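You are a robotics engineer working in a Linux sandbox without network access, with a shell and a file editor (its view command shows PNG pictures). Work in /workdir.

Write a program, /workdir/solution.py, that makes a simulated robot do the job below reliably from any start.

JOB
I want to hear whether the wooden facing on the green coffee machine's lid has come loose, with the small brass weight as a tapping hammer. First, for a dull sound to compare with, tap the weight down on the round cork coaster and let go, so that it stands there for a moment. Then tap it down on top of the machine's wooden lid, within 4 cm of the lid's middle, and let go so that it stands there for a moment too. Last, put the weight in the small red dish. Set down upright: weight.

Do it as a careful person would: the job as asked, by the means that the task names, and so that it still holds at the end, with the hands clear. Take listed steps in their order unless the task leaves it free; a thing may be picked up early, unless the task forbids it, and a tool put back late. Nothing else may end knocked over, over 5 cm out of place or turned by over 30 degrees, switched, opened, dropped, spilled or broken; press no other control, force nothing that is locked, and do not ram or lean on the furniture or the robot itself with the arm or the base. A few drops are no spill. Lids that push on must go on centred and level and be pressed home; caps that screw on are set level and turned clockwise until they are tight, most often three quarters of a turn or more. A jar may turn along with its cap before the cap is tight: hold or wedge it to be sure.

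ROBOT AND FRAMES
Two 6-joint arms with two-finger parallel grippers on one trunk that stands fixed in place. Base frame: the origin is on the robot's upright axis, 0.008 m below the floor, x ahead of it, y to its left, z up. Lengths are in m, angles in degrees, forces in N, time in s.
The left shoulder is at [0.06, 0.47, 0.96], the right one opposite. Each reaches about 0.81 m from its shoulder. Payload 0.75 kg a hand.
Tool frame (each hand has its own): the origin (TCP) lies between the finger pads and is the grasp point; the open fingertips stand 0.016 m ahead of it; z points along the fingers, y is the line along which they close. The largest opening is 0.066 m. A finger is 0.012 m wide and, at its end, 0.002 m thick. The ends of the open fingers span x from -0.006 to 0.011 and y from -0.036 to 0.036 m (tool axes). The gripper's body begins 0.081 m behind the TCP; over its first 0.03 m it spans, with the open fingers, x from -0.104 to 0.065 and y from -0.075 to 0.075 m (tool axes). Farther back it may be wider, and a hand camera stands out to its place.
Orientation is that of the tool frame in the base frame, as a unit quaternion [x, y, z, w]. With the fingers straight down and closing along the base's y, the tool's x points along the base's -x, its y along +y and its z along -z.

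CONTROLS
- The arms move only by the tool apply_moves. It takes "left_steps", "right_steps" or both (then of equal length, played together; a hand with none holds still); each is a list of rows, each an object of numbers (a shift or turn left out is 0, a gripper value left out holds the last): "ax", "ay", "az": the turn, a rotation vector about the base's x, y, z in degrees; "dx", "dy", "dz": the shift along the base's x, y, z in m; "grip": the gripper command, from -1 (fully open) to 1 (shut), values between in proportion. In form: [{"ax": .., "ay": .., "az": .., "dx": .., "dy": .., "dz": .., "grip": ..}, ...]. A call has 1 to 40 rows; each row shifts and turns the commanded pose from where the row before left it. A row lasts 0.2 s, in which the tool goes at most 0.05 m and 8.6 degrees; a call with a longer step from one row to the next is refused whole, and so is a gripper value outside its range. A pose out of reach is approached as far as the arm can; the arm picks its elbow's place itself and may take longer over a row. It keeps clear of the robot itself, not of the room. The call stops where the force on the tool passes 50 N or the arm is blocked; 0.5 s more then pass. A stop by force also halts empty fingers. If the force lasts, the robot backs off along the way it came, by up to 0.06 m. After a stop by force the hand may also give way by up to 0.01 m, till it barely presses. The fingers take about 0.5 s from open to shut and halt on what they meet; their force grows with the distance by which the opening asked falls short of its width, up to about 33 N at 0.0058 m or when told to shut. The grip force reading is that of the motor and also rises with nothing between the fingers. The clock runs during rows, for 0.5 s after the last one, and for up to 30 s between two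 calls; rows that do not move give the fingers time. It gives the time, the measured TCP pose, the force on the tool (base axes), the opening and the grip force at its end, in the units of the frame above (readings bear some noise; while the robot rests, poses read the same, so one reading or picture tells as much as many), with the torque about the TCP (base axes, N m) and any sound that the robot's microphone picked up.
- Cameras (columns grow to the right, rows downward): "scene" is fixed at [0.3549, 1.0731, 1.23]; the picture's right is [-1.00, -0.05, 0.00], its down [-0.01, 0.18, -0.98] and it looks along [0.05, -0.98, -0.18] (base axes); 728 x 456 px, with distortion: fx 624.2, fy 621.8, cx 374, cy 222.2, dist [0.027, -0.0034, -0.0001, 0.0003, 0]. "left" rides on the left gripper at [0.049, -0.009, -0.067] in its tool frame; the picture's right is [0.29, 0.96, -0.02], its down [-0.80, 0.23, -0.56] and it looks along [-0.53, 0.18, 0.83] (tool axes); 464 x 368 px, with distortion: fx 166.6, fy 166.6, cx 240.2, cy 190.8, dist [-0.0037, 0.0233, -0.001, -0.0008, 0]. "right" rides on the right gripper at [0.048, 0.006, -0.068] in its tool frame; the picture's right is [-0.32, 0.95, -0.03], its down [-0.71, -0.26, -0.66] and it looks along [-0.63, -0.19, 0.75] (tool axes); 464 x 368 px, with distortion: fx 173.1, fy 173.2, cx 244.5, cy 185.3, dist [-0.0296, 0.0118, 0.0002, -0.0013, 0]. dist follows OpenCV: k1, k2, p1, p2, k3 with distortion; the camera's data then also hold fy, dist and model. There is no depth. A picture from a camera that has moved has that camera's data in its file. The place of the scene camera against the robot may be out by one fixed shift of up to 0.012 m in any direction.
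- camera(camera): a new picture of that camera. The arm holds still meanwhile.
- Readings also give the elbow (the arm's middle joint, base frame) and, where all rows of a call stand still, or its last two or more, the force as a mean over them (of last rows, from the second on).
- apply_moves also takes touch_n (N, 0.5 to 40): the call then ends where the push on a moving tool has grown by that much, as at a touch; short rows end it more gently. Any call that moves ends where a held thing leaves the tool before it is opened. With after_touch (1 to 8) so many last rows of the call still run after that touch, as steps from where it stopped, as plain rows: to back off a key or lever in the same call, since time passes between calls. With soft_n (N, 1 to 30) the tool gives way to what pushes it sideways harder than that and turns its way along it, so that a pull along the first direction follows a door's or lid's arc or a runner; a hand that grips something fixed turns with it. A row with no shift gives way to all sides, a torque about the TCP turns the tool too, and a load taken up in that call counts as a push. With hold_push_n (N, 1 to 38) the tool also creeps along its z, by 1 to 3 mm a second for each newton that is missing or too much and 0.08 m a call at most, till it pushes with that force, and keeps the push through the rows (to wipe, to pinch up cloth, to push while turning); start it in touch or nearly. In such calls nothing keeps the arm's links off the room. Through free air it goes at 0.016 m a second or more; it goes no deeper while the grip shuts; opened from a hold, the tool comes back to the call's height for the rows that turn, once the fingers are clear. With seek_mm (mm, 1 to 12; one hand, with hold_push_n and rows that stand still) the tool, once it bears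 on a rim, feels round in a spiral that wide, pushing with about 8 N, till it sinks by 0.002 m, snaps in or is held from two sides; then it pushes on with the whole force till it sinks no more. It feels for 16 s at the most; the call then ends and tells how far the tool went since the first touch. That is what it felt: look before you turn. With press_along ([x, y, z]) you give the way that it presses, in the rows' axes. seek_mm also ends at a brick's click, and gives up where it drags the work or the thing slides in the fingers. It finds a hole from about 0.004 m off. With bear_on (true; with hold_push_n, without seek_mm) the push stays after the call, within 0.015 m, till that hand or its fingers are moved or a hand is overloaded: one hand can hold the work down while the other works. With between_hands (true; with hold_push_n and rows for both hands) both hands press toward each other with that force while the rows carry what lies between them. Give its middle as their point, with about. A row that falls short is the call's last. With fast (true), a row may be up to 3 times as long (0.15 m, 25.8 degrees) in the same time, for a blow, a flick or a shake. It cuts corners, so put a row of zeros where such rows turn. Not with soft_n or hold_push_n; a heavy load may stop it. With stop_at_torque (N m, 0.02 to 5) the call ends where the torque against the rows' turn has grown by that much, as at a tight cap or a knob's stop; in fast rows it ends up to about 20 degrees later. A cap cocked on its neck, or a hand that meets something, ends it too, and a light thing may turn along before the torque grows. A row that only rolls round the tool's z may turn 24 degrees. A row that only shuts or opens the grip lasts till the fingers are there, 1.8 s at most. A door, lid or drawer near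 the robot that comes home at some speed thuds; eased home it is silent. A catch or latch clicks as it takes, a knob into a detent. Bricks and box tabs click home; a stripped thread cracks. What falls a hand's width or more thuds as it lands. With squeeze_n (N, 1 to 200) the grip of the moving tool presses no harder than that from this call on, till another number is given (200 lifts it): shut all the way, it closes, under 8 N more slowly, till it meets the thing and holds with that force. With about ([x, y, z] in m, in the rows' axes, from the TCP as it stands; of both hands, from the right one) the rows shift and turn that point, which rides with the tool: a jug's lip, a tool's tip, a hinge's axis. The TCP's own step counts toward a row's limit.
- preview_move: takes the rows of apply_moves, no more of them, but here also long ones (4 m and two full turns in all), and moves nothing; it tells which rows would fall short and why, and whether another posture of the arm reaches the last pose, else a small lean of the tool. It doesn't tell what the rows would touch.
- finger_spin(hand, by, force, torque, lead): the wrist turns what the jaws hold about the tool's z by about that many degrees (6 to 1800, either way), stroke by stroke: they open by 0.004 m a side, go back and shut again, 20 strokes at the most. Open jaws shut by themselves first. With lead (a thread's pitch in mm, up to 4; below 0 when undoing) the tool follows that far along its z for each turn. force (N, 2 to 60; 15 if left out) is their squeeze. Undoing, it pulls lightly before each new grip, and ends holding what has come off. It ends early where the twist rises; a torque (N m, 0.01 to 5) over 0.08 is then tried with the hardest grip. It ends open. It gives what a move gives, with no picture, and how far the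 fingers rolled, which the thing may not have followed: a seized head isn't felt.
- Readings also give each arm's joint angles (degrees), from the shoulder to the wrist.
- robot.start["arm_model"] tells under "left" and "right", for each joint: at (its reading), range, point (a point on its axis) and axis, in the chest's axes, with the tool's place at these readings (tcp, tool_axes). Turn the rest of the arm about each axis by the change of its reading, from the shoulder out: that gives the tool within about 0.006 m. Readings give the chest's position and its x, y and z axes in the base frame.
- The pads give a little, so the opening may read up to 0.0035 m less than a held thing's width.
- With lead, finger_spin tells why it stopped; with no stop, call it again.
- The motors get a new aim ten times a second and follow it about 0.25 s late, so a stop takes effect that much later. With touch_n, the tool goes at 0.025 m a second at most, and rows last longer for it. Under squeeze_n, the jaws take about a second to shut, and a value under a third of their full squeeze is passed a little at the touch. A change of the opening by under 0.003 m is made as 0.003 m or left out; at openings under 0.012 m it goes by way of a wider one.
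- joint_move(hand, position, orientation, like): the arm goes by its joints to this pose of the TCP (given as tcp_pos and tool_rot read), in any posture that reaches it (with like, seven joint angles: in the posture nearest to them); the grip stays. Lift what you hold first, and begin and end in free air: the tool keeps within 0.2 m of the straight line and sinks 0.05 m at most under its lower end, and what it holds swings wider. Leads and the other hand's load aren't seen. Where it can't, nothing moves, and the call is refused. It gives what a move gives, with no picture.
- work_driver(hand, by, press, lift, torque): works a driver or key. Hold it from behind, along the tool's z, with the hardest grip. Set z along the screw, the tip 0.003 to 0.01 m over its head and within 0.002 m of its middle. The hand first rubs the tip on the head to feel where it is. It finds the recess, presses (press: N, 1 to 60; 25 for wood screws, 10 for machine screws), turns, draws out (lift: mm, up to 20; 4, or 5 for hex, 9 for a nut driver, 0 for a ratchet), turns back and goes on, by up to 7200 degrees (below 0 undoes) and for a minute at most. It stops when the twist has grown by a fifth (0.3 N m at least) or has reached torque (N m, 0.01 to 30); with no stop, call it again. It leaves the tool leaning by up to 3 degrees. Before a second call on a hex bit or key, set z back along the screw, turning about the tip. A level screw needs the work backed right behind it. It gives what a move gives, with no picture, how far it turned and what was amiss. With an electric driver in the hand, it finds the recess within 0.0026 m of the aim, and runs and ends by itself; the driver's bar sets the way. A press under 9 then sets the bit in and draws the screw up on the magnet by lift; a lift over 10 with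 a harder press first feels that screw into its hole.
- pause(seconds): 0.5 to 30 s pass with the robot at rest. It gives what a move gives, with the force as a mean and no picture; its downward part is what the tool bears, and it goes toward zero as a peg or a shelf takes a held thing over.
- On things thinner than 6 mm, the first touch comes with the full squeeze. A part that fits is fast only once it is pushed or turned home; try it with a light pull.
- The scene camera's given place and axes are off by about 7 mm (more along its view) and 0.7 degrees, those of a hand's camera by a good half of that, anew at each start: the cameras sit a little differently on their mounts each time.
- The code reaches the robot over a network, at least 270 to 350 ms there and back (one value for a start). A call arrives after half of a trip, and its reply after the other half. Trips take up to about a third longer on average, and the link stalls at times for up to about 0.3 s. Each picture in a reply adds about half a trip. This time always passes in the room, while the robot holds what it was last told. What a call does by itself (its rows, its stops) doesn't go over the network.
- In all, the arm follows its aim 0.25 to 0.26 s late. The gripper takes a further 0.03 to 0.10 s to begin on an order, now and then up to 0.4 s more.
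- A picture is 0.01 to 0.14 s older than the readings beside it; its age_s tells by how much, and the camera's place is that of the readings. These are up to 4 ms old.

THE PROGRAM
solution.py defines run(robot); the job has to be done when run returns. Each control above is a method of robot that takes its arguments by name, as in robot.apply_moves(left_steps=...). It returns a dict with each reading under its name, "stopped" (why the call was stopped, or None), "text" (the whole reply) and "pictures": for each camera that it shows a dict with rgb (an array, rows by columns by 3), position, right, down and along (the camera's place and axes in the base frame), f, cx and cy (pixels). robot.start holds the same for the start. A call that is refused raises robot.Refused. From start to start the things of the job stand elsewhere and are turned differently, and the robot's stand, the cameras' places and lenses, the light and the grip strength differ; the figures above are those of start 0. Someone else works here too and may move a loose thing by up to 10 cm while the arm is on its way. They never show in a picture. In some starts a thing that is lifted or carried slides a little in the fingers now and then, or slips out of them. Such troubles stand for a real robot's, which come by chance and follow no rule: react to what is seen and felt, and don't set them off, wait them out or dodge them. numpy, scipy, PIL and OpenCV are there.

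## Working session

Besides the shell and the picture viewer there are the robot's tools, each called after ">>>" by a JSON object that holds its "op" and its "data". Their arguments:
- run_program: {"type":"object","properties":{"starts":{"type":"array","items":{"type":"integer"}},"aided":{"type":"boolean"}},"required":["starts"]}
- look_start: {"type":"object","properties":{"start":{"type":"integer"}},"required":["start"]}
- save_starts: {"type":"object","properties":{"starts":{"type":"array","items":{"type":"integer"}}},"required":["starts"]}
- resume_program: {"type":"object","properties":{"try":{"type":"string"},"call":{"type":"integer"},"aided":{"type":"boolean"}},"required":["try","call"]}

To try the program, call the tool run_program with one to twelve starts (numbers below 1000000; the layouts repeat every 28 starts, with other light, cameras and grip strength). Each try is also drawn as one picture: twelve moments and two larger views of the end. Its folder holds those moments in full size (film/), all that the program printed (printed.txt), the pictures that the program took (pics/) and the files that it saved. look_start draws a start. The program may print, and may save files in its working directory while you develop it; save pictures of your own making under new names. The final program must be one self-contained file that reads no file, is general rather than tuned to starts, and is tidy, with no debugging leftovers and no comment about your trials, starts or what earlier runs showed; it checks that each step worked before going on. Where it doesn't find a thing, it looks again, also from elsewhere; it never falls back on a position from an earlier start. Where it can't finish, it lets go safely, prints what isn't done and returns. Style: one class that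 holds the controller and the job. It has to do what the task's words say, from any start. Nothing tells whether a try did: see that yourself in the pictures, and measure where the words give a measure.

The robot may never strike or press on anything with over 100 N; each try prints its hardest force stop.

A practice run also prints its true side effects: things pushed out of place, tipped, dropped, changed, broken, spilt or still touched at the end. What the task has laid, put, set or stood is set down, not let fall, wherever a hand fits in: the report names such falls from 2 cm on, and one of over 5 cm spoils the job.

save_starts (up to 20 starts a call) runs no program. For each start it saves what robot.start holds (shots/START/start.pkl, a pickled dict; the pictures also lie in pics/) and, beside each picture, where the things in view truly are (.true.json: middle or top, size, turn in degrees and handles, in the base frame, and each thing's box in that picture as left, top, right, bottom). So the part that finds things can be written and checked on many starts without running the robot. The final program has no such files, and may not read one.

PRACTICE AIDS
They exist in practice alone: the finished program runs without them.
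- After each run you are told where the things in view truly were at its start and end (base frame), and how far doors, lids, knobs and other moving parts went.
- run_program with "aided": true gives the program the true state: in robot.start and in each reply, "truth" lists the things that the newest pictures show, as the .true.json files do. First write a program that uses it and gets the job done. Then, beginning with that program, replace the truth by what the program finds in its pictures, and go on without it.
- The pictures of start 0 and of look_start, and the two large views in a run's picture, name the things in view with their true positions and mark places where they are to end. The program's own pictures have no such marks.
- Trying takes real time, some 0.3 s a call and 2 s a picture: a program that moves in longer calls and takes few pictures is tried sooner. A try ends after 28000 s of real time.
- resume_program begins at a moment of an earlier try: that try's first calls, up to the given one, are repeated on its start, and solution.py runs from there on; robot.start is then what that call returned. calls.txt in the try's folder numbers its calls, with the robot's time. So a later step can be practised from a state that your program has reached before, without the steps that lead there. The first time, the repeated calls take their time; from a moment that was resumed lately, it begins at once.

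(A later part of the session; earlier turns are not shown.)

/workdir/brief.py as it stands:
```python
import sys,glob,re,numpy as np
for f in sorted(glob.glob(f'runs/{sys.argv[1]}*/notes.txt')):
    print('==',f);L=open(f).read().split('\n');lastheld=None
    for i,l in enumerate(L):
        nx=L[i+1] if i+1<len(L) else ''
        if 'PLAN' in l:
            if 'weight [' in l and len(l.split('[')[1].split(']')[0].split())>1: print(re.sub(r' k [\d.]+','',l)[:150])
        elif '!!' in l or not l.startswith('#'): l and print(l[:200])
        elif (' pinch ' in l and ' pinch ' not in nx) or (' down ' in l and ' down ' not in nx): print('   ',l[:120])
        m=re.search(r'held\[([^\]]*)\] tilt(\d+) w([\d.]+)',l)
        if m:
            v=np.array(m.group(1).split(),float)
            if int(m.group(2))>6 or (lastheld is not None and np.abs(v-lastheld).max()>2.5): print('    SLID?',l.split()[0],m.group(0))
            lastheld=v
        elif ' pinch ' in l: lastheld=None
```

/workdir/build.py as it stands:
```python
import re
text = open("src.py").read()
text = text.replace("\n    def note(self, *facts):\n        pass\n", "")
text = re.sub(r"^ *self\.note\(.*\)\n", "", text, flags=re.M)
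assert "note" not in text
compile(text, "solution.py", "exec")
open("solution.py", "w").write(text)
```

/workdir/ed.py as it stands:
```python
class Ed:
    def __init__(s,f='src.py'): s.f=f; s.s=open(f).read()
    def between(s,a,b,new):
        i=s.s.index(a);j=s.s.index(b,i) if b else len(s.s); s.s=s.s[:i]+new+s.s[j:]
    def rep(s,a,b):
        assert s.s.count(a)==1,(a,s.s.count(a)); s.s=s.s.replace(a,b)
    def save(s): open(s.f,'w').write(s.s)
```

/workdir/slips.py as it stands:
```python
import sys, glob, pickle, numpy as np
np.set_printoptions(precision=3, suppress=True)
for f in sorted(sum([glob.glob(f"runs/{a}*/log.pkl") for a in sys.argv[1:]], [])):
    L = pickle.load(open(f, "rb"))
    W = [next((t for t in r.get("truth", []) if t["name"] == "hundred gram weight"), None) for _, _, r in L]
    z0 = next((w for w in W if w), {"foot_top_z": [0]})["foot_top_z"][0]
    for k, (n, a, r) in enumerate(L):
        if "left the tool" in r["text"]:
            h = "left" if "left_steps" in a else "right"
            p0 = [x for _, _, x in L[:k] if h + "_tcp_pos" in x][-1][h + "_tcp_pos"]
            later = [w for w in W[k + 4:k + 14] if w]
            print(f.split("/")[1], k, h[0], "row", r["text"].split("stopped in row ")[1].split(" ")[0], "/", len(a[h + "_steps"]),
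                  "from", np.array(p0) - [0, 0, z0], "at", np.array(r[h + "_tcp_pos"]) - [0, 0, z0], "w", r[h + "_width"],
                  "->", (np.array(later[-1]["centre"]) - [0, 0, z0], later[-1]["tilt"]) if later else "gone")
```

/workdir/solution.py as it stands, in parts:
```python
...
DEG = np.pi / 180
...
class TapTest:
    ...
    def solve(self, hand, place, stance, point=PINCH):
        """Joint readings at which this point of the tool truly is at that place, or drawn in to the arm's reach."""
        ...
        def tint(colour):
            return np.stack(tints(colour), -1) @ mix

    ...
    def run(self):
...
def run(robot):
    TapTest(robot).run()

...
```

```bash
cd /workdir && cp src.py src_v5.py; python3 slips.py 016 | sed 's/array//'; python3 brief.py 016 | grep -E "^==|down|!!|SLID" | sed -E 's/ F \[[^]]*\]//; s/\(\[[^]]*\], [0-9.]+, /(tilt /; s/runs.016_//; s/.notes.txt//' | cut -c1-110 | awk '/^==/{printf "\n%s", $0; next} /!!/{printf "\n   %s\n", $0; next} {sub(/^ +/," "); printf "%s;", $0}'
```

```text
016_start42 145 l row 6 / 7 from [0.384 0.011 0.085] at [0.341 0.07  0.137] w 0.0 -> (([0.398, 0.087, 0.011]), 91)
016_start45 141 l row 5 / 9 from [ 0.356 -0.065  0.071] at [ 0.329 -0.012  0.114] w 0.0 -> (([0.289, 0.001, 0.011]), 90)
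016_start50 39 l row 7 / 9 from [ 0.445 -0.003  0.018] at [0.433 0.012 0.07 ] w 0.0 -> (([0.439, 0.001, 0.016]), 0)
016_start50 68 l row 5 / 5 from [0.436 0.009 0.073] at [0.437 0.009 0.109] w 0.0 -> (([ 0.348, -0.055,  0.011]), 91)
016_start64 109 r row 8 / 8 from [ 0.502 -0.051  0.25 ] at [ 0.488 -0.062  0.321] w 0.0 -> (([ 0.419, -0.162,  0.011]), 91)

== start41 #56 down [2.6 1.4 1.6] 0.0218 (tilt 1); #87 down [-1.3 -0.6  1.2] 0.0218 (tilt 0); #119 down [1.8 2.  2.3] 0.0218 (tilt 0);
== start42 #55 down [ 0.6 -1.8  0.8] 0.0221 (tilt 0); #91 down [-1.1  1.3  1.2] 0.0221 (tilt 0); #125 down [ 1.3 -0.5  0.8] 0.0221 (tilt 0);
   #145 apply_moves t=245.0 !! ['stopped in row 6 (left hand): the held thing left the tool; the commanded pose i
 #187 down [ 0.7 -0.4  1.1] 0.0222 (tilt 0); #224 down [ 2.4 -1.2  0.9] 0.0221 (tilt 0);
== start45 #50 down [ 1.2 -2.2  0.2] 0.0221 (tilt 0); #84 down [0.3 0.3 0.3] 0.0224 (tilt 0); #117 down [2.2 1.2 1.6] 0.0221 (tilt 0);
   #141 apply_moves t=245.0 !! ['stopped in row 5 (left hand): the held thing left the tool; the commanded pose i
 #181 down [-0.6  0.8  1.9] 0.0224 (tilt 2); #218 down [ 0.7 -0.3  0. ] 0.0221 (tilt 0);
== start46 #80 down [ 0.9 -2.4  2.5] 0.0224 (tilt 0); #116 down [-0.2  0.4 -1.7] 0.0225 (tilt 1); #154 down [ 1.9 -1.9  8.7] 0.0224 (tilt 0); #189 down [ 1.1 -0.5  0.5] 0.0225 (tilt 0);
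== start49 #56 down [ 1.1 -1.5 -0.3] 0.0226 (tilt 1); #92 down [ 0.5 -0.   0.4] 0.0225 (tilt 2); #131 down [ 1.7 -0.4  4.9] 0.0225 (tilt 0); #166 down [ 1.5 -0.8  4.7] 0.0225 (tilt 1);
== start50
   #39 apply_moves t=68.8 !! ['stopped in row 7 (left hand): the held thing left the tool; the commanded pose is 

   #68 apply_moves t=115.2 !! ['stopped in row 5 (left hand): the held thing left the tool; the commanded pose is
 SLID? #107 held[ 3.  -0.1 -0.6] tilt19 w0.0232; SLID? #109 held[ 2.6 -0.  -0. ] tilt21 w0.0232; SLID? #111 held[2.  0.3 0.1] tilt20 w0.0232; #122 down [1.6 1.3 0.6] 0.0219 (tilt 1); #161 down [1.7 1.8 1.4] 0.0216 (tilt 1); #196 down [ 1.  -0.3  2.8] 0.0219 (tilt 1); #233 down [0.8 0.8 5.4] 0.0216 (tilt 2); #273 down [ 2.1 -2.2  3.4] 0.0216 (tilt 0);
== start51 #53 down [ 0.2 -0.4 -0.1] 0.0224 (tilt 0); #88 down [ 0.  -0.3  1.6] 0.0224 (tilt 0); #124 down [ 0.4  3.2 -0.5] 0.0224 (tilt 2); #166 down [-0.1  0.4  3.7] 0.0221 (tilt 0);
== start52 #57 down [2.8 2.4 0. ] 0.0216 (tilt 0); SLID? #82 held[-3.6  5.7 -8.1] tilt1 w0.0216; #92 down [0.7 0.5 9.4] 0.0216 (tilt 0); #128 down [0.1 2.8 4. ] 0.0216 (tilt 0); #166 down [ 2.3 -2.  -0.6] 0.0216 (tilt 1);
== start53 #58 down [0.6 1.5 1.7] 0.0223 (tilt 0); #94 down [-1.4 -0.5  0.6] 0.0224 (tilt 1); #131 down [1.  3.1 3.7] 0.0223 (tilt 2); #168 down [ 2.7 -2.2 -0.6] 0.0224 (tilt 0);
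== start64 #55 down [0.2 1.9 0.5] 0.0218 (tilt 0); #90 down [-1.7 -1.5 -0.1] 0.0218 (tilt 1);
   #109 apply_moves t=189.1 !! ['heard: thud', 'stopped in row 8 (right hand): the held thing left the tool; the 

   #110 apply_moves t=190.1 !! ['right hand out of reach, approached as far as the arm can: row 1 (row 1: the arm
 #154 down [ 0.1 -0.6  0.1] 0.0218 (tilt 5); #196 down [ 1.2 -0.1 -0.8] 0.0218 (tilt 0);
```

```bash
cd /workdir && python3 - <<'EOF'
from ed import Ed
e = Ed()
e.rep('''                if hand == tried.hand and np.linalg.norm(foot - place) < 0.02 and np.allclose(stance, tried.stance, atol=7 * DEG):
''', '''                alike = hand == tried.hand and np.allclose(stance, tried.stance, atol=7 * DEG)
                if alike and np.linalg.norm(foot - place) < 0.02:
''')
e.rep('''        excess = np.clip((tint(colours) - tint((inner + outer) / 2)[:, None]) / np.maximum(contrast, 0.05)[:, None], -0.3, 0.3)
        last = np.cumsum(excess, 1).argmax(1)
''', '''        excess = (tint(colours) - tint((inner + outer) / 2)[:, None]) / np.maximum(contrast, 0.05)[:, None]
        last = np.cumsum(np.clip(excess, -0.3, 0.3), 1).argmax(1)
''')
e.rep('''            points, ahead = (np.stack([np.interp(marks + d, run, c) for c in part[loop].T], -1) for d in (0, run[-1] / 500))
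''', '''            points, ahead = (np.stack([np.interp(marks + step, run, c) for c in part[loop].T], -1)
                             for step in (0, run[-1] / 500))
''')
e.rep('''        shift = jacobian[:3]
        return joints + shift.T @ np.linalg.solve(shift @ shift.T + 1e-3 * np.eye(3), self.reply[hand + "_tcp_pos"] - tcp)
''', '''        shift, error = jacobian[:3], self.reply[hand + "_tcp_pos"] - tcp
        return joints + shift.T @ np.linalg.solve(shift @ shift.T + 1e-3 * np.eye(3), error)
''')
e.save()
EOF
python3 build.py && awk 'length>122{print FILENAME":"FNR": "length}' solution.py; grep -nE "truth|open\(|pickle|sleep" solution.py; python3 - <<'EOF'
import ast, re
s = open("/workdir/solution.py").read(); t = ast.parse(s)
names = [n.name for n in ast.walk(t) if isinstance(n, (ast.FunctionDef, ast.ClassDef))] + [x.id for n in t.body if isinstance(n, ast.Assign) for x in ast.walk(n.targets[0]) if isinstance(x, ast.Name)]
print("unused:", [n for n in names if len(re.findall(r"\b" + n + r"\b", s)) < 2])
EOF
cat > proof.py <<'EOF'
"""montage of the pictures taken after each release (pause of 1.5 s, then camera)"""
import sys, glob, cv2, numpy as np
rows = []
for d in sorted(glob.glob(f"runs/{sys.argv[1]}_*"), key=lambda d: int(d.split("start")[1])):
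    calls = [l.split() for l in open(d + "/calls.txt") if l[0].isdigit()]
    pics = [f for f in sorted(glob.glob(d + "/pics/*.png")) if "/000_" not in f]
    cams = [k for k, c in enumerate(calls) if c[-1] == "camera"]
    ims = []
    for f, k in zip(pics, cams):
        if calls[k - 1][-1] == "pause" and float(calls[k - 1][1]) - float(calls[k - 2][1]) > 2.0:
            im = cv2.resize(cv2.imread(f)[0:200, 110:350], (180, 150), interpolation=cv2.INTER_AREA)
            cv2.putText(im, d.split("start")[1], (2, 145), 0, .5, (0, 255, 255), 2); ims.append(im)
    rows += ims
rows += [rows[0] * 0] * (-len(rows) % 8)
cv2.imwrite("tmp/a.png", np.vstack([np.hstack(rows[i:i + 8]) for i in range(0, len(rows), 8)]))
EOF
md5sum solution.py
```

```text
solution.py:284: 131
solution.py:357: 124
solution.py:770: 123
solution.py:819: 123
solution.py:824: 125
solution.py:844: 123
unused: ['__init__']
ee5d47975486774792ea30587495f945  solution.py
```

>>> {"op": "run_program", "data": {"starts": [68,69,70,71,72,73,74,75,76,77,78,79]}}

```text
start 68: the program ran to its end; ended at 274 s after 164 calls; force stops 0; side effects: none; picture: runs/017_start68/film.png
truly, at the start (base frame, m): hundred gram weight middle [0.331, 0.149, 0.845], turned 95.0 degrees; cork coaster middle [0.358, -0.069, 0.832], turned -35.0 degrees; coffee machine middle [0.65, 0.006, 0.949], turned -101.0 degrees; garlic dish middle [0.599, 0.176, 0.846], turned 40.0 degrees; pantry door latch bolt middle [0.253, -0.752, 1.032], slid to -0.0 (shut 0.0, open 0.013); pantry door handle middle [0.32, -0.792, 1.032], turned to -0.0 degrees (shut 0.0, open 38.0); dishwasher power button middle [0.274, 0.308, 0.773], slid to -0.0 (shut 0.0, open 0.003); kettle lid middle [0.592, -0.171,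 1.047], turned to -0.0 degrees (shut 0.0, open 82.0); dishwasher programme dial middle [0.264, 0.26, 0.771], turned to 0.0 degrees (shut 0.0, open 120.0)
truly, at the end (base frame, m): hundred gram weight middle [0.598, 0.177, 0.852], turned 114.0 degrees; cork coaster middle [0.326, -0.139, 0.832], turned -35.0 degrees; coffee machine middle [0.65, 0.006, 0.949], turned -101.0 degrees; garlic dish middle [0.599, 0.176, 0.846], turned 40.0 degrees; pantry door latch bolt middle [0.253, -0.752, 1.032], slid to -0.0 (shut 0.0, open 0.013); pantry door handle middle [0.32, -0.792, 1.032], turned to -0.0 degrees (shut 0.0, open 38.0); kettle lid middle [0.592, -0.171, 1.047], turned to -0.0 degrees (shut 0.0, open 82.0)
truly, parts that move: pantry door latch bolt slides from 0 (shut) to 13 (open) mm: -0 at the start, -0 to -0 on the way, -0 at the end; pantry door handle turns from 0 (shut) to 38 (open) degrees: -0 at the start, -0 to -0 on the way, -0 at the end; dishwasher power button slides from 0 (shut) to 3 (open) mm: -0 at the start, -0 to -0 on the way, -0 at the end; kettle lid turns from 0 (shut) to 82 (open) degrees: -0 at the start, -0 to -0 on the way, -0 at the end; dishwasher programme dial turns from 0 (shut) to 120 (open) degrees: 0 at the start, 0 to 0 on the way, 0 at the end; capsule lid turns from 0 (shut) to 85 (open) degrees: -0 at the start, -0 to -0 on the way, -0 at the end; kettle switch turns from 0 (shut) to 14 (open) degrees: 0 at the start, 0 to 0 on the way, 0 at the end; coffee machine lungo button slides from 0 (shut) to 3 (open) mm: -0 at the start, -0 to -0 on the way, -0 at the end
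Set down and let go: coaster.
Set down and let go: lid.
Set down and let go: dish.

start 69: the program ran to its end; ended at 229 s after 133 calls; force stops 0; side effects: none; picture: runs/017_start69/film.png
truly, at the start (base frame, m): hundred gram weight middle [0.424, -0.007, 0.805], turned 61.0 degrees; cork coaster middle [0.375, -0.216, 0.792], turned -51.0 degrees; coffee machine middle [0.623, -0.125, 0.903], turned -102.0 degrees; garlic dish middle [0.351, 0.118, 0.805], turned -154.0 degrees; capsule lid middle [0.56, -0.112, 1.02], turned to -0.0 degrees (shut 0.0, open 85.0); kettle lid middle [0.567, -0.293, 0.997], turned to -0.0 degrees (shut 0.0, open 82.0); coffee machine lungo button middle [0.656, -0.161, 1.02], slid to -0.0 (shut 0.0, open 0.003); coffee machine espresso button middle [0.662, -0.133, 1.02], slid to -0.0 (shut 0.0, open 0.003); coffee machine power button middle [0.668, -0.105, 1.02], slid to -0.0 (shut 0.0, open 0.003); kettle switch middle [0.507, -0.215, 0.824], turned to 0.0 degrees (shut 0.0, open 14.0)
truly, at the end (base frame, m): hundred gram weight middle [0.351, 0.116, 0.811], turned 72.0 degrees; cork coaster middle [0.379, -0.216, 0.792], turned -51.0 degrees; coffee machine middle [0.623, -0.125, 0.903], turned -102.0 degrees; garlic dish middle [0.35, 0.115, 0.805], turned -152.0 degrees; kettle lid middle [0.567, -0.293, 0.997], turned to -0.0 degrees (shut 0.0, open 82.0); pantry door latch bolt middle [0.24, -0.845, 0.982], slid to -0.0 (shut 0.0, open 0.012)
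truly, parts that move: capsule lid turns from 0 (shut) to 85 (open) degrees: -0 at the start, -0 to -0 on the way, -0 at the end; kettle lid turns from 0 (shut) to 82 (open) degrees: -0 at the start, -0 to -0 on the way, -0 at the end; coffee machine lungo button slides from 0 (shut) to 3 (open) mm: -0 at the start, -0 to -0 on the way, -0 at the end; coffee machine espresso button slides from 0 (shut) to 3 (open) mm: -0 at the start, -0 to -0 on the way, -0 at the end; coffee machine power button slides from 0 (shut) to 3 (open) mm: -0 at the start, -0 to -0 on the way, -0 at the end; kettle switch turns from 0 (shut) to 14 (open) degrees: 0 at the start, 0 to 0 on the way, 0 at the end; dishwasher programme dial turns from 0 (shut) to 120 (open) degrees: 0 at the start, 0 to 0 on the way, 0 at the end; dishwasher start button slides from 0 (shut) to 3 (open) mm: -0 at the start, -0 to -0 on the way, -0 at the end
Set down and let go: coaster.
Set down and let go: lid.
Set down and let go: dish.

start 70: the program ran to its end; ended at 270 s after 166 calls; force stops 0; side effects: none; picture: runs/017_start70/film.png
truly, at the start (base frame, m): hundred gram weight middle [0.289, 0.077, 0.816], turned 55.0 degrees; cork coaster middle [0.309, -0.091, 0.803], turned 173.0 degrees; coffee machine middle [0.617, 0.037, 0.915], turned -93.0 degrees; garlic dish middle [0.55, 0.184, 0.816], turned 114.0 degrees; pantry door latch bolt middle [0.338, -0.742, 0.995], slid to -0.0 (shut 0.0, open 0.012); capsule lid middle [0.551, 0.041, 1.034], turned to -0.0 degrees (shut 0.0, open 85.0); pantry door handle middle [0.408, -0.771, 0.996], turned to -0.0 degrees (shut 0.0, open 38.0); coffee machine power button middle [0.659, 0.064, 1.034], slid to -0.0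 (shut 0.0, open 0.003); coffee machine espresso button middle [0.657, 0.034, 1.034], slid to -0.0 (shut 0.0, open 0.003); coffee machine lungo button middle [0.655, 0.005, 1.034], slid to -0.0 (shut 0.0, open 0.003)
truly, at the end (base frame, m): hundred gram weight middle [0.546, 0.185, 0.822], turned 86.0 degrees; cork coaster middle [0.309, -0.095, 0.803], turned 173.0 degrees; coffee machine middle [0.617, 0.037, 0.915], turned -93.0 degrees; garlic dish middle [0.549, 0.184, 0.816], turned 115.0 degrees; pantry door latch bolt middle [0.338, -0.742, 0.995], slid to -0.0 (shut 0.0, open 0.012); pantry door handle middle [0.408, -0.771, 0.996], turned to -0.0 degrees (shut 0.0, open 38.0)
truly, parts that move: pantry door latch bolt slides from 0 (shut) to 12 (open) mm: -0 at the start, -0 to -0 on the way, -0 at the end; capsule lid turns from 0 (shut) to 85 (open) degrees: -0 at the start, -0 to -0 on the way, -0 at the end; pantry door handle turns from 0 (shut) to 38 (open) degrees: -0 at the start, -0 to -0 on the way, -0 at the end; coffee machine power button slides from 0 (shut) to 3 (open) mm: -0 at the start, -0 to -0 on the way, -0 at the end; coffee machine espresso button slides from 0 (shut) to 3 (open) mm: -0 at the start, -0 to -0 on the way, -0 at the end; coffee machine lungo button slides from 0 (shut) to 3 (open) mm: -0 at the start, -0 to -0 on the way, -0 at the end; kettle lid turns from 0 (shut) to 82 (open) degrees: -0 at the start, -0 to -0 on the way, -0 at the end; kettle switch turns from 0 (shut) to 14 (open) degrees: 0 at the start, 0 to 0 on the way, 0 at the end
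Set down and let go: coaster.
Set down and let go: lid.
Set down and let go: dish.

start 71: the program ran to its end; ended at 991 s after 564 calls; force stops 0; side effects: weight tipped; weight on the floor; weight was dropped, not set down; picture: runs/017_start71/film.png
truly, at the start (base frame, m): hundred gram weight middle [0.338, 0.119, 0.843], turned 167.0 degrees; cork coaster middle [0.394, -0.056, 0.83], turned 44.0 degrees; coffee machine middle [0.66, -0.103, 0.946], turned -91.0 degrees; garlic dish middle [0.574, 0.064, 0.844], turned 107.0 degrees; kettle lid middle [0.635, -0.286, 1.043], turned to -0.0 degrees (shut 0.0, open 82.0); tap spout middle [0.658, 0.652, 1.09], turned to 0.0 degrees (shut 0.0, open 60.0)
truly, at the end (base frame, m): cork coaster middle [0.394, -0.057, 0.83], turned 44.0 degrees; coffee machine middle [0.66, -0.103, 0.946], turned -91.0 degrees; garlic dish middle [0.574, 0.064, 0.844], turned 107.0 degrees; kettle lid middle [0.635, -0.286, 1.043], turned to -0.0 degrees (shut 0.0, open 82.0); tap spout middle [0.658, 0.652, 1.09], turned to 0.0 degrees (shut 0.0, open 60.0)
truly, parts that move: kettle lid turns from 0 (shut) to 82 (open) degrees: -0 at the start, -0 to -0 on the way, -0 at the end; tap spout turns from 0 (shut) to 60 (open) degrees: 0 at the start, 0 to 0 on the way, 0 at the end; capsule lid turns from 0 (shut) to 85 (open) degrees: -0 at the start, -0 to -0 on the way, -0 at the end; kettle switch turns from 0 (shut) to 14 (open) degrees: 0 at the start, 0 to 0 on the way, 0 at the end; coffee machine lungo button slides from 0 (shut) to 3 (open) mm: -0 at the start, -0 to -0 on the way, -0 at the end; coffee machine espresso button slides from 0 (shut) to 3 (open) mm: -0 at the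 start, -0 to -0 on the way, -0 at the end; coffee machine power button slides from 0 (shut) to 3 (open) mm: -0 at the start, -0 to -0 on the way, -0 at the end; dishwasher programme dial turns from 0 (shut) to 120 (open) degrees: 0 at the start, 0 to 0 on the way, 0 at the end
The weight slipped out of the fingers.
The weight slipped out of the fingers.
Set down and let go: coaster.
Set down and let go: lid.
The weight slipped out of the fingers.
The weight slipped out of the fingers.
The weight slipped out of the fingers.
The weight slipped out of the fingers.
The weight slipped out of the fingers.
The weight slipped out of the fingers.
Not done: dish (the weight is not to be seen).

start 72: the program ran to its end; ended at 288 s after 169 calls; force stops 0; side effects: none; picture: runs/017_start72/film.png
truly, at the start (base frame, m): hundred gram weight middle [0.337, 0.016, 0.817], turned 98.0 degrees; cork coaster middle [0.36, -0.106, 0.804], turned -1.0 degrees; coffee machine middle [0.62, 0.034, 0.917], turned -84.0 degrees; garlic dish middle [0.407, 0.184, 0.818], turned 87.0 degrees; pantry door latch bolt middle [0.236, -0.765, 0.998], slid to -0.0 (shut 0.0, open 0.012); pantry door handle middle [0.301, -0.806, 0.998], turned to -0.0 degrees (shut 0.0, open 38.0); kettle lid middle [0.577, -0.209, 1.012], turned to -0.0 degrees (shut 0.0, open 82.0)
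truly, at the end (base frame, m): hundred gram weight middle [0.405, 0.184, 0.824], turned 116.0 degrees; cork coaster middle [0.361, -0.105, 0.804], turned -1.0 degrees; coffee machine middle [0.62, 0.034, 0.917], turned -84.0 degrees; garlic dish middle [0.406, 0.186, 0.818], turned 87.0 degrees; pantry door latch bolt middle [0.236, -0.765, 0.998], slid to -0.0 (shut 0.0, open 0.012); pantry door handle middle [0.301, -0.806, 0.998], turned to -0.0 degrees (shut 0.0, open 38.0); kettle lid middle [0.577, -0.209, 1.012], turned to -0.0 degrees (shut 0.0, open 82.0)
truly, parts that move: pantry door latch bolt slides from 0 (shut) to 12 (open) mm: -0 at the start, -0 to -0 on the way, -0 at the end; pantry door handle turns from 0 (shut) to 38 (open) degrees: -0 at the start, -0 to -0 on the way, -0 at the end; kettle lid turns from 0 (shut) to 82 (open) degrees: -0 at the start, -0 to -0 on the way, -0 at the end; capsule lid turns from 0 (shut) to 85 (open) degrees: -0 at the start, -0 to -0 on the way, -0 at the end; kettle switch turns from 0 (shut) to 14 (open) degrees: 0 at the start, 0 to 0 on the way, 0 at the end; coffee machine lungo button slides from 0 (shut) to 3 (open) mm: -0 at the start, -0 to -0 on the way, -0 at the end; coffee machine espresso button slides from 0 (shut) to 3 (open) mm: -0 at the start, -0 to -0 on the way, -0 at the end; coffee machine power button slides from 0 (shut) to 3 (open) mm: -0 at the start, -0 to -0 on the way, -0 at the end
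Set down and let go: coaster.
Set down and let go: lid.
Set down and let go: dish.

start 73: the program ran to its end; ended at 295 s after 162 calls; force stops 0; side effects: none; picture: runs/017_start73/film.png
truly, at the start (base frame, m): hundred gram weight middle [0.29, 0.103, 0.819], turned 43.0 degrees; cork coaster middle [0.28, -0.128, 0.806], turned 127.0 degrees; coffee machine middle [0.59, -0.078, 0.92], turned -98.0 degrees; garlic dish middle [0.556, 0.077, 0.82], turned -171.0 degrees; kettle lid middle [0.544, -0.252, 1.015], turned to -0.0 degrees (shut 0.0, open 82.0); pantry door latch bolt middle [0.246, -0.834, 1.0], slid to -0.0 (shut 0.0, open 0.012); pantry door handle middle [0.314, -0.869, 1.001], turned to -0.0 degrees (shut 0.0, open 38.0); tap spout middle [0.678, 0.653, 1.061], turned to 0.0 degrees (shut 0.0, open 60.0); glass kettle middle [0.523, -0.229, 0.92], turned 131.0 degrees
truly, at the end (base frame, m): hundred gram weight middle [0.557, 0.077, 0.826], turned 52.0 degrees; cork coaster middle [0.28, -0.128, 0.806], turned 127.0 degrees; coffee machine middle [0.59, -0.078, 0.92], turned -98.0 degrees; garlic dish middle [0.554, 0.079, 0.82], turned -170.0 degrees; kettle lid middle [0.544, -0.252, 1.015], turned to -0.0 degrees (shut 0.0, open 82.0); pantry door latch bolt middle [0.246, -0.834, 1.0], slid to -0.0 (shut 0.0, open 0.012); pantry door handle middle [0.314, -0.869, 1.001], turned to -0.0 degrees (shut 0.0, open 38.0); glass kettle middle [0.523, -0.229, 0.92], turned 131.0 degrees
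truly, parts that move: kettle lid turns from 0 (shut) to 82 (open) degrees: -0 at the start, -0 to -0 on the way, -0 at the end; pantry door latch bolt slides from 0 (shut) to 12 (open) mm: -0 at the start, -0 to -0 on the way, -0 at the end; pantry door handle turns from 0 (shut) to 38 (open) degrees: -0 at the start, -0 to -0 on the way, -0 at the end; tap spout turns from 0 (shut) to 60 (open) degrees: 0 at the start, 0 to 0 on the way, 0 at the end; capsule lid turns from 0 (shut) to 85 (open) degrees: -0 at the start, -0 to -0 on the way, -0 at the end; coffee machine lungo button slides from 0 (shut) to 3 (open) mm: -0 at the start, -0 to -0 on the way, -0 at the end; kettle switch turns from 0 (shut) to 14 (open) degrees: 0 at the start, 0 to 0 on the way, 0 at the end; coffee machine espresso button slides from 0 (shut) to 3 (open) mm: -0 at the start, -0 to -0 on the way, -0 at the end
Set down and let go: coaster.
Set down and let go: lid.
Set down and let go: dish.

start 74: the program ran to its end; ended at 743 s after 426 calls; force stops 0; side effects: none; picture: runs/017_start74/film.png
truly, at the start (base frame, m): hundred gram weight middle [0.408, 0.202, 0.828], turned 112.0 degrees; cork coaster middle [0.347, -0.016, 0.815], turned 153.0 degrees; coffee machine middle [0.571, 0.012, 0.93], turned -94.0 degrees; garlic dish middle [0.542, 0.21, 0.829], turned 115.0 degrees; capsule lid middle [0.504, 0.016, 1.05], turned to -0.0 degrees (shut 0.0, open 85.0); pantry door latch bolt middle [0.305, -0.804, 1.011], slid to -0.0 (shut 0.0, open 0.012); coffee machine power button middle [0.614, 0.038, 1.049], slid to -0.0 (shut 0.0, open 0.003); coffee machine espresso button middle [0.612, 0.009, 1.049], slid to -0.0 (shut 0.0, open 0.003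); pantry door handle middle [0.374, -0.84, 1.011], turned to -0.0 degrees (shut 0.0, open 38.0); coffee machine lungo button middle [0.61, -0.021, 1.049], slid to -0.0 (shut 0.0, open 0.003); kettle lid middle [0.603, -0.215, 1.026], turned to -0.0 degrees (shut 0.0, open 82.0)
truly, at the end (base frame, m): hundred gram weight middle [0.538, 0.212, 0.835], turned -163.0 degrees; cork coaster middle [0.346, -0.017, 0.815], turned 153.0 degrees; coffee machine middle [0.571, 0.012, 0.93], turned -94.0 degrees; garlic dish middle [0.542, 0.21, 0.829], turned 114.0 degrees; pantry door latch bolt middle [0.305, -0.804, 1.011], slid to -0.0 (shut 0.0, open 0.012); pantry door handle middle [0.374, -0.84, 1.011], turned to -0.0 degrees (shut 0.0, open 38.0); kettle lid middle [0.603, -0.215, 1.026], turned to -0.0 degrees (shut 0.0, open 82.0)
truly, parts that move: capsule lid turns from 0 (shut) to 85 (open) degrees: -0 at the start, -0 to -0 on the way, -0 at the end; pantry door latch bolt slides from 0 (shut) to 12 (open) mm: -0 at the start, -0 to -0 on the way, -0 at the end; coffee machine power button slides from 0 (shut) to 3 (open) mm: -0 at the start, -0 to -0 on the way, -0 at the end; coffee machine espresso button slides from 0 (shut) to 3 (open) mm: -0 at the start, -0 to -0 on the way, -0 at the end; pantry door handle turns from 0 (shut) to 38 (open) degrees: -0 at the start, -0 to -0 on the way, -0 at the end; coffee machine lungo button slides from 0 (shut) to 3 (open) mm: -0 at the start, -0 to -0 on the way, -0 at the end; kettle lid turns from 0 (shut) to 82 (open) degrees: -0 at the start, -0 to -0 on the way, -0 at the end; kettle switch turns from 0 (shut) to 14 (open) degrees: 0 at the start, 0 to 0 on the way, 0 at the end
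Set down and let go: coaster.
Set down and let go: lid.
The weight slipped out of the fingers.
The weight slipped out of the fingers.
The weight slipped out of the fingers.
The weight slipped out of the fingers.
Set down and let go: dish.

start 75: the program ran to its end; ended at 307 s after 173 calls; force stops 0; side effects: none; picture: runs/017_start75/film.png
truly, at the start (base frame, m): hundred gram weight middle [0.335, 0.026, 0.842], turned 27.0 degrees; cork coaster middle [0.341, -0.232, 0.828], turned 60.0 degrees; coffee machine middle [0.646, -0.038, 0.945], turned -95.0 degrees; garlic dish middle [0.469, 0.095, 0.842], turned 131.0 degrees; kettle lid middle [0.642, -0.289, 1.042], turned to -0.0 degrees (shut 0.0, open 82.0)
truly, at the end (base frame, m): hundred gram weight middle [0.465, 0.098, 0.848], turned 24.0 degrees; cork coaster middle [0.341, -0.232, 0.828], turned 60.0 degrees; coffee machine middle [0.646, -0.038, 0.945], turned -95.0 degrees; garlic dish middle [0.465, 0.1, 0.842], turned 135.0 degrees; kettle lid middle [0.642, -0.289, 1.042], turned to -0.0 degrees (shut 0.0, open 82.0)
truly, parts that move: kettle lid turns from 0 (shut) to 82 (open) degrees: -0 at the start, -0 to -0 on the way, -0 at the end; capsule lid turns from 0 (shut) to 85 (open) degrees: -0 at the start, -0 to -0 on the way, -0 at the end; kettle switch turns from 0 (shut) to 14 (open) degrees: 0 at the start, 0 to 0 on the way, 0 at the end; coffee machine lungo button slides from 0 (shut) to 3 (open) mm: -0 at the start, -0 to -0 on the way, -0 at the end; coffee machine espresso button slides from 0 (shut) to 3 (open) mm: -0 at the start, -0 to -0 on the way, -0 at the end; dishwasher start button slides from 0 (shut) to 3 (open) mm: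 -0 at the start, -0 to -0 on the way, -0 at the end; coffee machine power button slides from 0 (shut) to 3 (open) mm: -0 at the start, -0 to -0 on the way, -0 at the end; dishwasher power button slides from 0 (shut) to 3 (open) mm: -0 at the start, -0 to -0 on the way, -0 at the end
Set down and let go: coaster.
Set down and let go: lid.
Set down and let go: dish.

start 76: the program ran to its end; ended at 312 s after 173 calls; force stops 0; side effects: none; picture: runs/017_start76/film.png
truly, at the start (base frame, m): hundred gram weight middle [0.302, 0.157, 0.839], turned -163.0 degrees; cork coaster middle [0.346, 0.038, 0.826], turned -73.0 degrees; coffee machine middle [0.642, -0.082, 0.943], turned -103.0 degrees; garlic dish middle [0.543, 0.168, 0.84], turned -79.0 degrees; kettle lid middle [0.578, -0.257, 1.041], turned to -0.0 degrees (shut 0.0, open 82.0); pantry door latch bolt middle [0.218, -0.824, 1.025], slid to -0.0 (shut 0.0, open 0.013); pantry door handle middle [0.284, -0.867, 1.026], turned to -0.0 degrees (shut 0.0, open 38.0); glass kettle middle [0.56, -0.231, 0.943], turned 126.0 degrees
truly, at the end (base frame, m): hundred gram weight middle [0.543, 0.166, 0.846], turned -154.0 degrees; cork coaster middle [0.346, 0.036, 0.826], turned -73.0 degrees; coffee machine middle [0.642, -0.082, 0.943], turned -103.0 degrees; garlic dish middle [0.543, 0.167, 0.84], turned -79.0 degrees; kettle lid middle [0.578, -0.257, 1.041], turned to -0.0 degrees (shut 0.0, open 82.0); pantry door latch bolt middle [0.218, -0.824, 1.025], slid to -0.0 (shut 0.0, open 0.013); pantry door handle middle [0.284, -0.867, 1.026], turned to -0.0 degrees (shut 0.0, open 38.0); glass kettle middle [0.56, -0.231, 0.943], turned 126.0 degrees
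truly, parts that move: kettle lid turns from 0 (shut) to 82 (open) degrees: -0 at the start, -0 to -0 on the way, -0 at the end; pantry door latch bolt slides from 0 (shut) to 13 (open) mm: -0 at the start, -0 to -0 on the way, -0 at the end; pantry door handle turns from 0 (shut) to 38 (open) degrees: -0 at the start, -0 to -0 on the way, -0 at the end; capsule lid turns from 0 (shut) to 85 (open) degrees: -0 at the start, -0 to -0 on the way, -0 at the end; kettle switch turns from 0 (shut) to 14 (open) degrees: 0 at the start, 0 to 0 on the way, 0 at the end; coffee machine lungo button slides from 0 (shut) to 3 (open) mm: -0 at the start, -0 to -0 on the way, -0 at the end; coffee machine espresso button slides from 0 (shut) to 3 (open) mm: -0 at the start, -0 to -0 on the way, -0 at the end; coffee machine power button slides from 0 (shut) to 3 (open) mm: -0 at the start, -0 to -0 on the way, -0 at the end
Set down and let go: coaster.
Set down and let go: lid.
Set down and let go: dish.

start 77: the program ran to its end; ended at 463 s after 267 calls; force stops 0; side effects: none; picture: runs/017_start77/film.png
truly, at the start (base frame, m): hundred gram weight middle [0.403, 0.116, 0.825], turned 40.0 degrees; cork coaster middle [0.333, -0.008, 0.812], turned 74.0 degrees; coffee machine middle [0.659, 0.026, 0.927], turned -91.0 degrees; garlic dish middle [0.404, 0.253, 0.826], turned -21.0 degrees; pantry door latch bolt middle [0.409, -0.779, 1.008], slid to -0.0 (shut 0.0, open 0.012); pantry door handle middle [0.482, -0.806, 1.009], turned to -0.0 degrees (shut 0.0, open 38.0); capsule lid middle [0.592, 0.027, 1.047], turned to -0.0 degrees (shut 0.0, open 85.0)
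truly, at the end (base frame, m): hundred gram weight middle [0.405, 0.249, 0.832], turned -91.0 degrees; cork coaster middle [0.335, -0.008, 0.812], turned 74.0 degrees; coffee machine middle [0.659, 0.026, 0.927], turned -91.0 degrees; garlic dish middle [0.405, 0.251, 0.826], turned -21.0 degrees; pantry door latch bolt middle [0.409, -0.779, 1.008], slid to -0.0 (shut 0.0, open 0.012); pantry door handle middle [0.482, -0.806, 1.009], turned to -0.0 degrees (shut 0.0, open 38.0)
truly, parts that move: pantry door latch bolt slides from 0 (shut) to 12 (open) mm: -0 at the start, -0 to -0 on the way, -0 at the end; pantry door handle turns from 0 (shut) to 38 (open) degrees: -0 at the start, -0 to -0 on the way, -0 at the end; capsule lid turns from 0 (shut) to 85 (open) degrees: -0 at the start, -0 to -0 on the way, -0 at the end; kettle lid turns from 0 (shut) to 82 (open) degrees: -0 at the start, -0 to -0 on the way, -0 at the end; kettle switch turns from 0 (shut) to 14 (open) degrees: 0 at the start, 0 to 0 on the way, 0 at the end; coffee machine lungo button slides from 0 (shut) to 3 (open) mm: -0 at the start, -0 to -0 on the way, -0 at the end; coffee machine espresso button slides from 0 (shut) to 3 (open) mm: -0 at the start, -0 to -0 on the way, -0 at the end; coffee machine power button slides from 0 (shut) to 3 (open) mm: -0 at the start, -0 to -0 on the way, -0 at the end
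Set down and let go: coaster.
Set down and let go: lid.
The weight slipped out of the fingers.
The weight slipped out of the fingers.
Set down and let go: dish.

start 78: the program ran to its end; ended at 323 s after 181 calls; force stops 0; side effects: none; picture: runs/017_start78/film.png
truly, at the start (base frame, m): hundred gram weight middle [0.445, -0.008, 0.802], turned 117.0 degrees; cork coaster middle [0.327, -0.145, 0.789], turned 121.0 degrees; coffee machine middle [0.63, -0.074, 0.9], turned -104.0 degrees; garlic dish middle [0.587, 0.091, 0.802], turned -150.0 degrees; capsule lid middle [0.567, -0.059, 1.016], turned to -0.0 degrees (shut 0.0, open 85.0); kettle lid middle [0.568, -0.239, 0.993], turned to -0.0 degrees (shut 0.0, open 82.0); coffee machine lungo button middle [0.661, -0.111, 1.016], slid to -0.0 (shut 0.0, open 0.003); coffee machine espresso button middle [0.668, -0.083, 1.016], slid to -0.0 (shut 0.0, open 0.003); kettle switch middle [0.511, -0.159, 0.821], turned to 0.0 degrees (shut 0.0, open 14.0); coffee machine power button middle [0.675, -0.056, 1.016], slid to -0.0 (shut 0.0, open 0.003); dishwasher start button middle [0.275, 0.136, 0.732], slid to -0.0 (shut 0.0, open 0.003)
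truly, at the end (base frame, m): hundred gram weight middle [0.585, 0.092, 0.808], turned 117.0 degrees; cork coaster middle [0.327, -0.145, 0.789], turned 121.0 degrees; coffee machine middle [0.63, -0.074, 0.9], turned -104.0 degrees; garlic dish middle [0.586, 0.091, 0.802], turned -149.0 degrees; pantry door latch bolt middle [0.222, -0.777, 0.978], slid to -0.0 (shut 0.0, open 0.012); pantry door handle middle [0.284, -0.818, 0.979], turned to -0.0 degrees (shut 0.0, open 38.0); kettle lid middle [0.568, -0.239, 0.993], turned to -0.0 degrees (shut 0.0, open 82.0)
truly, parts that move: capsule lid turns from 0 (shut) to 85 (open) degrees: -0 at the start, -0 to -0 on the way, -0 at the end; kettle lid turns from 0 (shut) to 82 (open) degrees: -0 at the start, -0 to -0 on the way, -0 at the end; coffee machine lungo button slides from 0 (shut) to 3 (open) mm: -0 at the start, -0 to -0 on the way, -0 at the end; coffee machine espresso button slides from 0 (shut) to 3 (open) mm: -0 at the start, -0 to -0 on the way, -0 at the end; kettle switch turns from 0 (shut) to 14 (open) degrees: 0 at the start, 0 to 0 on the way, 0 at the end; coffee machine power button slides from 0 (shut) to 3 (open) mm: -0 at the start, -0 to -0 on the way, -0 at the end; dishwasher start button slides from 0 (shut) to 3 (open) mm: -0 at the start, -0 to -0 on the way, -0 at the end; pantry door latch bolt slides from 0 (shut) to 12 (open) mm: -0 at the start, -0 to -0 on the way, -0 at the end
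Set down and let go: coaster.
Set down and let go: lid.
Set down and let go: dish.

start 79: the program ran to its end; ended at 332 s after 187 calls; force stops 0; side effects: none; picture: runs/017_start79/film.png
truly, at the start (base frame, m): hundred gram weight middle [0.384, 0.09, 0.812], turned -66.0 degrees; cork coaster middle [0.394, -0.115, 0.799], turned -146.0 degrees; coffee machine middle [0.651, -0.113, 0.912], turned -103.0 degrees; garlic dish middle [0.505, 0.089, 0.813], turned -57.0 degrees; kettle lid middle [0.59, -0.282, 1.007], turned to -0.0 degrees (shut 0.0, open 82.0); pantry door latch bolt middle [0.243, -0.835, 0.992], slid to -0.0 (shut 0.0, open 0.012); pantry door handle middle [0.307, -0.876, 0.993], turned to -0.0 degrees (shut 0.0, open 38.0)
truly, at the end (base frame, m): hundred gram weight middle [0.506, 0.088, 0.819], turned -40.0 degrees; cork coaster middle [0.393, -0.115, 0.799], turned -147.0 degrees; coffee machine middle [0.651, -0.113, 0.912], turned -103.0 degrees; garlic dish middle [0.507, 0.088, 0.813], turned -58.0 degrees; kettle lid middle [0.59, -0.282, 1.007], turned to -0.0 degrees (shut 0.0, open 82.0); pantry door latch bolt middle [0.243, -0.835, 0.992], slid to -0.0 (shut 0.0, open 0.012); pantry door handle middle [0.307, -0.876, 0.993], turned to -0.0 degrees (shut 0.0, open 38.0)
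truly, parts that move: kettle lid turns from 0 (shut) to 82 (open) degrees: -0 at the start, -0 to -0 on the way, -0 at the end; pantry door latch bolt slides from 0 (shut) to 12 (open) mm: -0 at the start, -0 to -0 on the way, -0 at the end; pantry door handle turns from 0 (shut) to 38 (open) degrees: -0 at the start, -0 to -0 on the way, -0 at the end; capsule lid turns from 0 (shut) to 85 (open) degrees: -0 at the start, -0 to -0 on the way, -0 at the end; kettle switch turns from 0 (shut) to 14 (open) degrees: 0 at the start, 0 to 0 on the way, 0 at the end; coffee machine lungo button slides from 0 (shut) to 3 (open) mm: -0 at the start, -0 to -0 on the way, -0 at the end; coffee machine espresso button slides from 0 (shut) to 3 (open) mm: -0 at the start, -0 to -0 on the way, -0 at the end; coffee machine power button slides from 0 (shut) to 3 (open) mm: -0 at the start, -0 to -0 on the way, -0 at the end
Set down and let go: coaster.
Set down and let go: lid.
Set down and let go: dish.
```

```bash
cd /workdir && md5sum solution.py && grep -n "SQUEEZE\|squeeze" src.py && wc -l src.py && cat proof.py && ls
```

```text
ee5d47975486774792ea30587495f945  solution.py
103:SQUEEZE = 15
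960:        if not 0.017 < self.set_jaws(hand, 0, squeeze_n=SQUEEZE) < 0.028:
1093 src.py
"""montage of the pictures taken after each release (pause of 1.5 s, then camera)"""
import sys, glob, cv2, numpy as np
rows = []
for d in sorted(glob.glob(f"runs/{sys.argv[1]}_*"), key=lambda d: int(d.split("start")[1])):
    calls = [l.split() for l in open(d + "/calls.txt") if l[0].isdigit()]
    pics = [f for f in sorted(glob.glob(d + "/pics/*.png")) if "/000_" not in f]
    cams = [k for k, c in enumerate(calls) if c[-1] == "camera"]
    ims = []
    for f, k in zip(pics, cams):
        if calls[k - 1][-1] == "pause" and float(calls[k - 1][1]) - float(calls[k - 2][1]) > 2.0:
            im = cv2.resize(cv2.imread(f)[0:200, 110:350], (180, 150), interpolation=cv2.INTER_AREA)
            cv2.putText(im, d.split("start")[1], (2, 145), 0, .5, (0, 255, 255), 2); ims.append(im)
    rows += ims
rows += [rows[0] * 0] * (-len(rows) % 8)
cv2.imwrite("tmp/a.png", np.vstack([np.hstack(rows[i:i + 8]) for i in range(0, len(rows), 8)]))
brief.py
build.py
camerr.py
devtail.py
e1.py
e2.py
e3.py
e4.py
e5.py
e6.py
e7.py
ed.py
errfit.py
exp_base.py
fing.py
kin.py
laytail.py
lg.py
lidshape.py
logs.py
mont.py
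pics
proof.py
reach.py
rp.py
runs
seg.py
shots
show.py
slips.py
solution.py
src.py
src_v1.py
src_v2.py
src_v3.py
src_v4.py
src_v5.py
start0
t1.py
t10.py
t11.py
t12.py
t13.py
t14.py
t2.py
t3.py
t4.py
t5.py
t6.py
t7.py
t8.py
t9.py
tab.py
tmp
vis0.py
```

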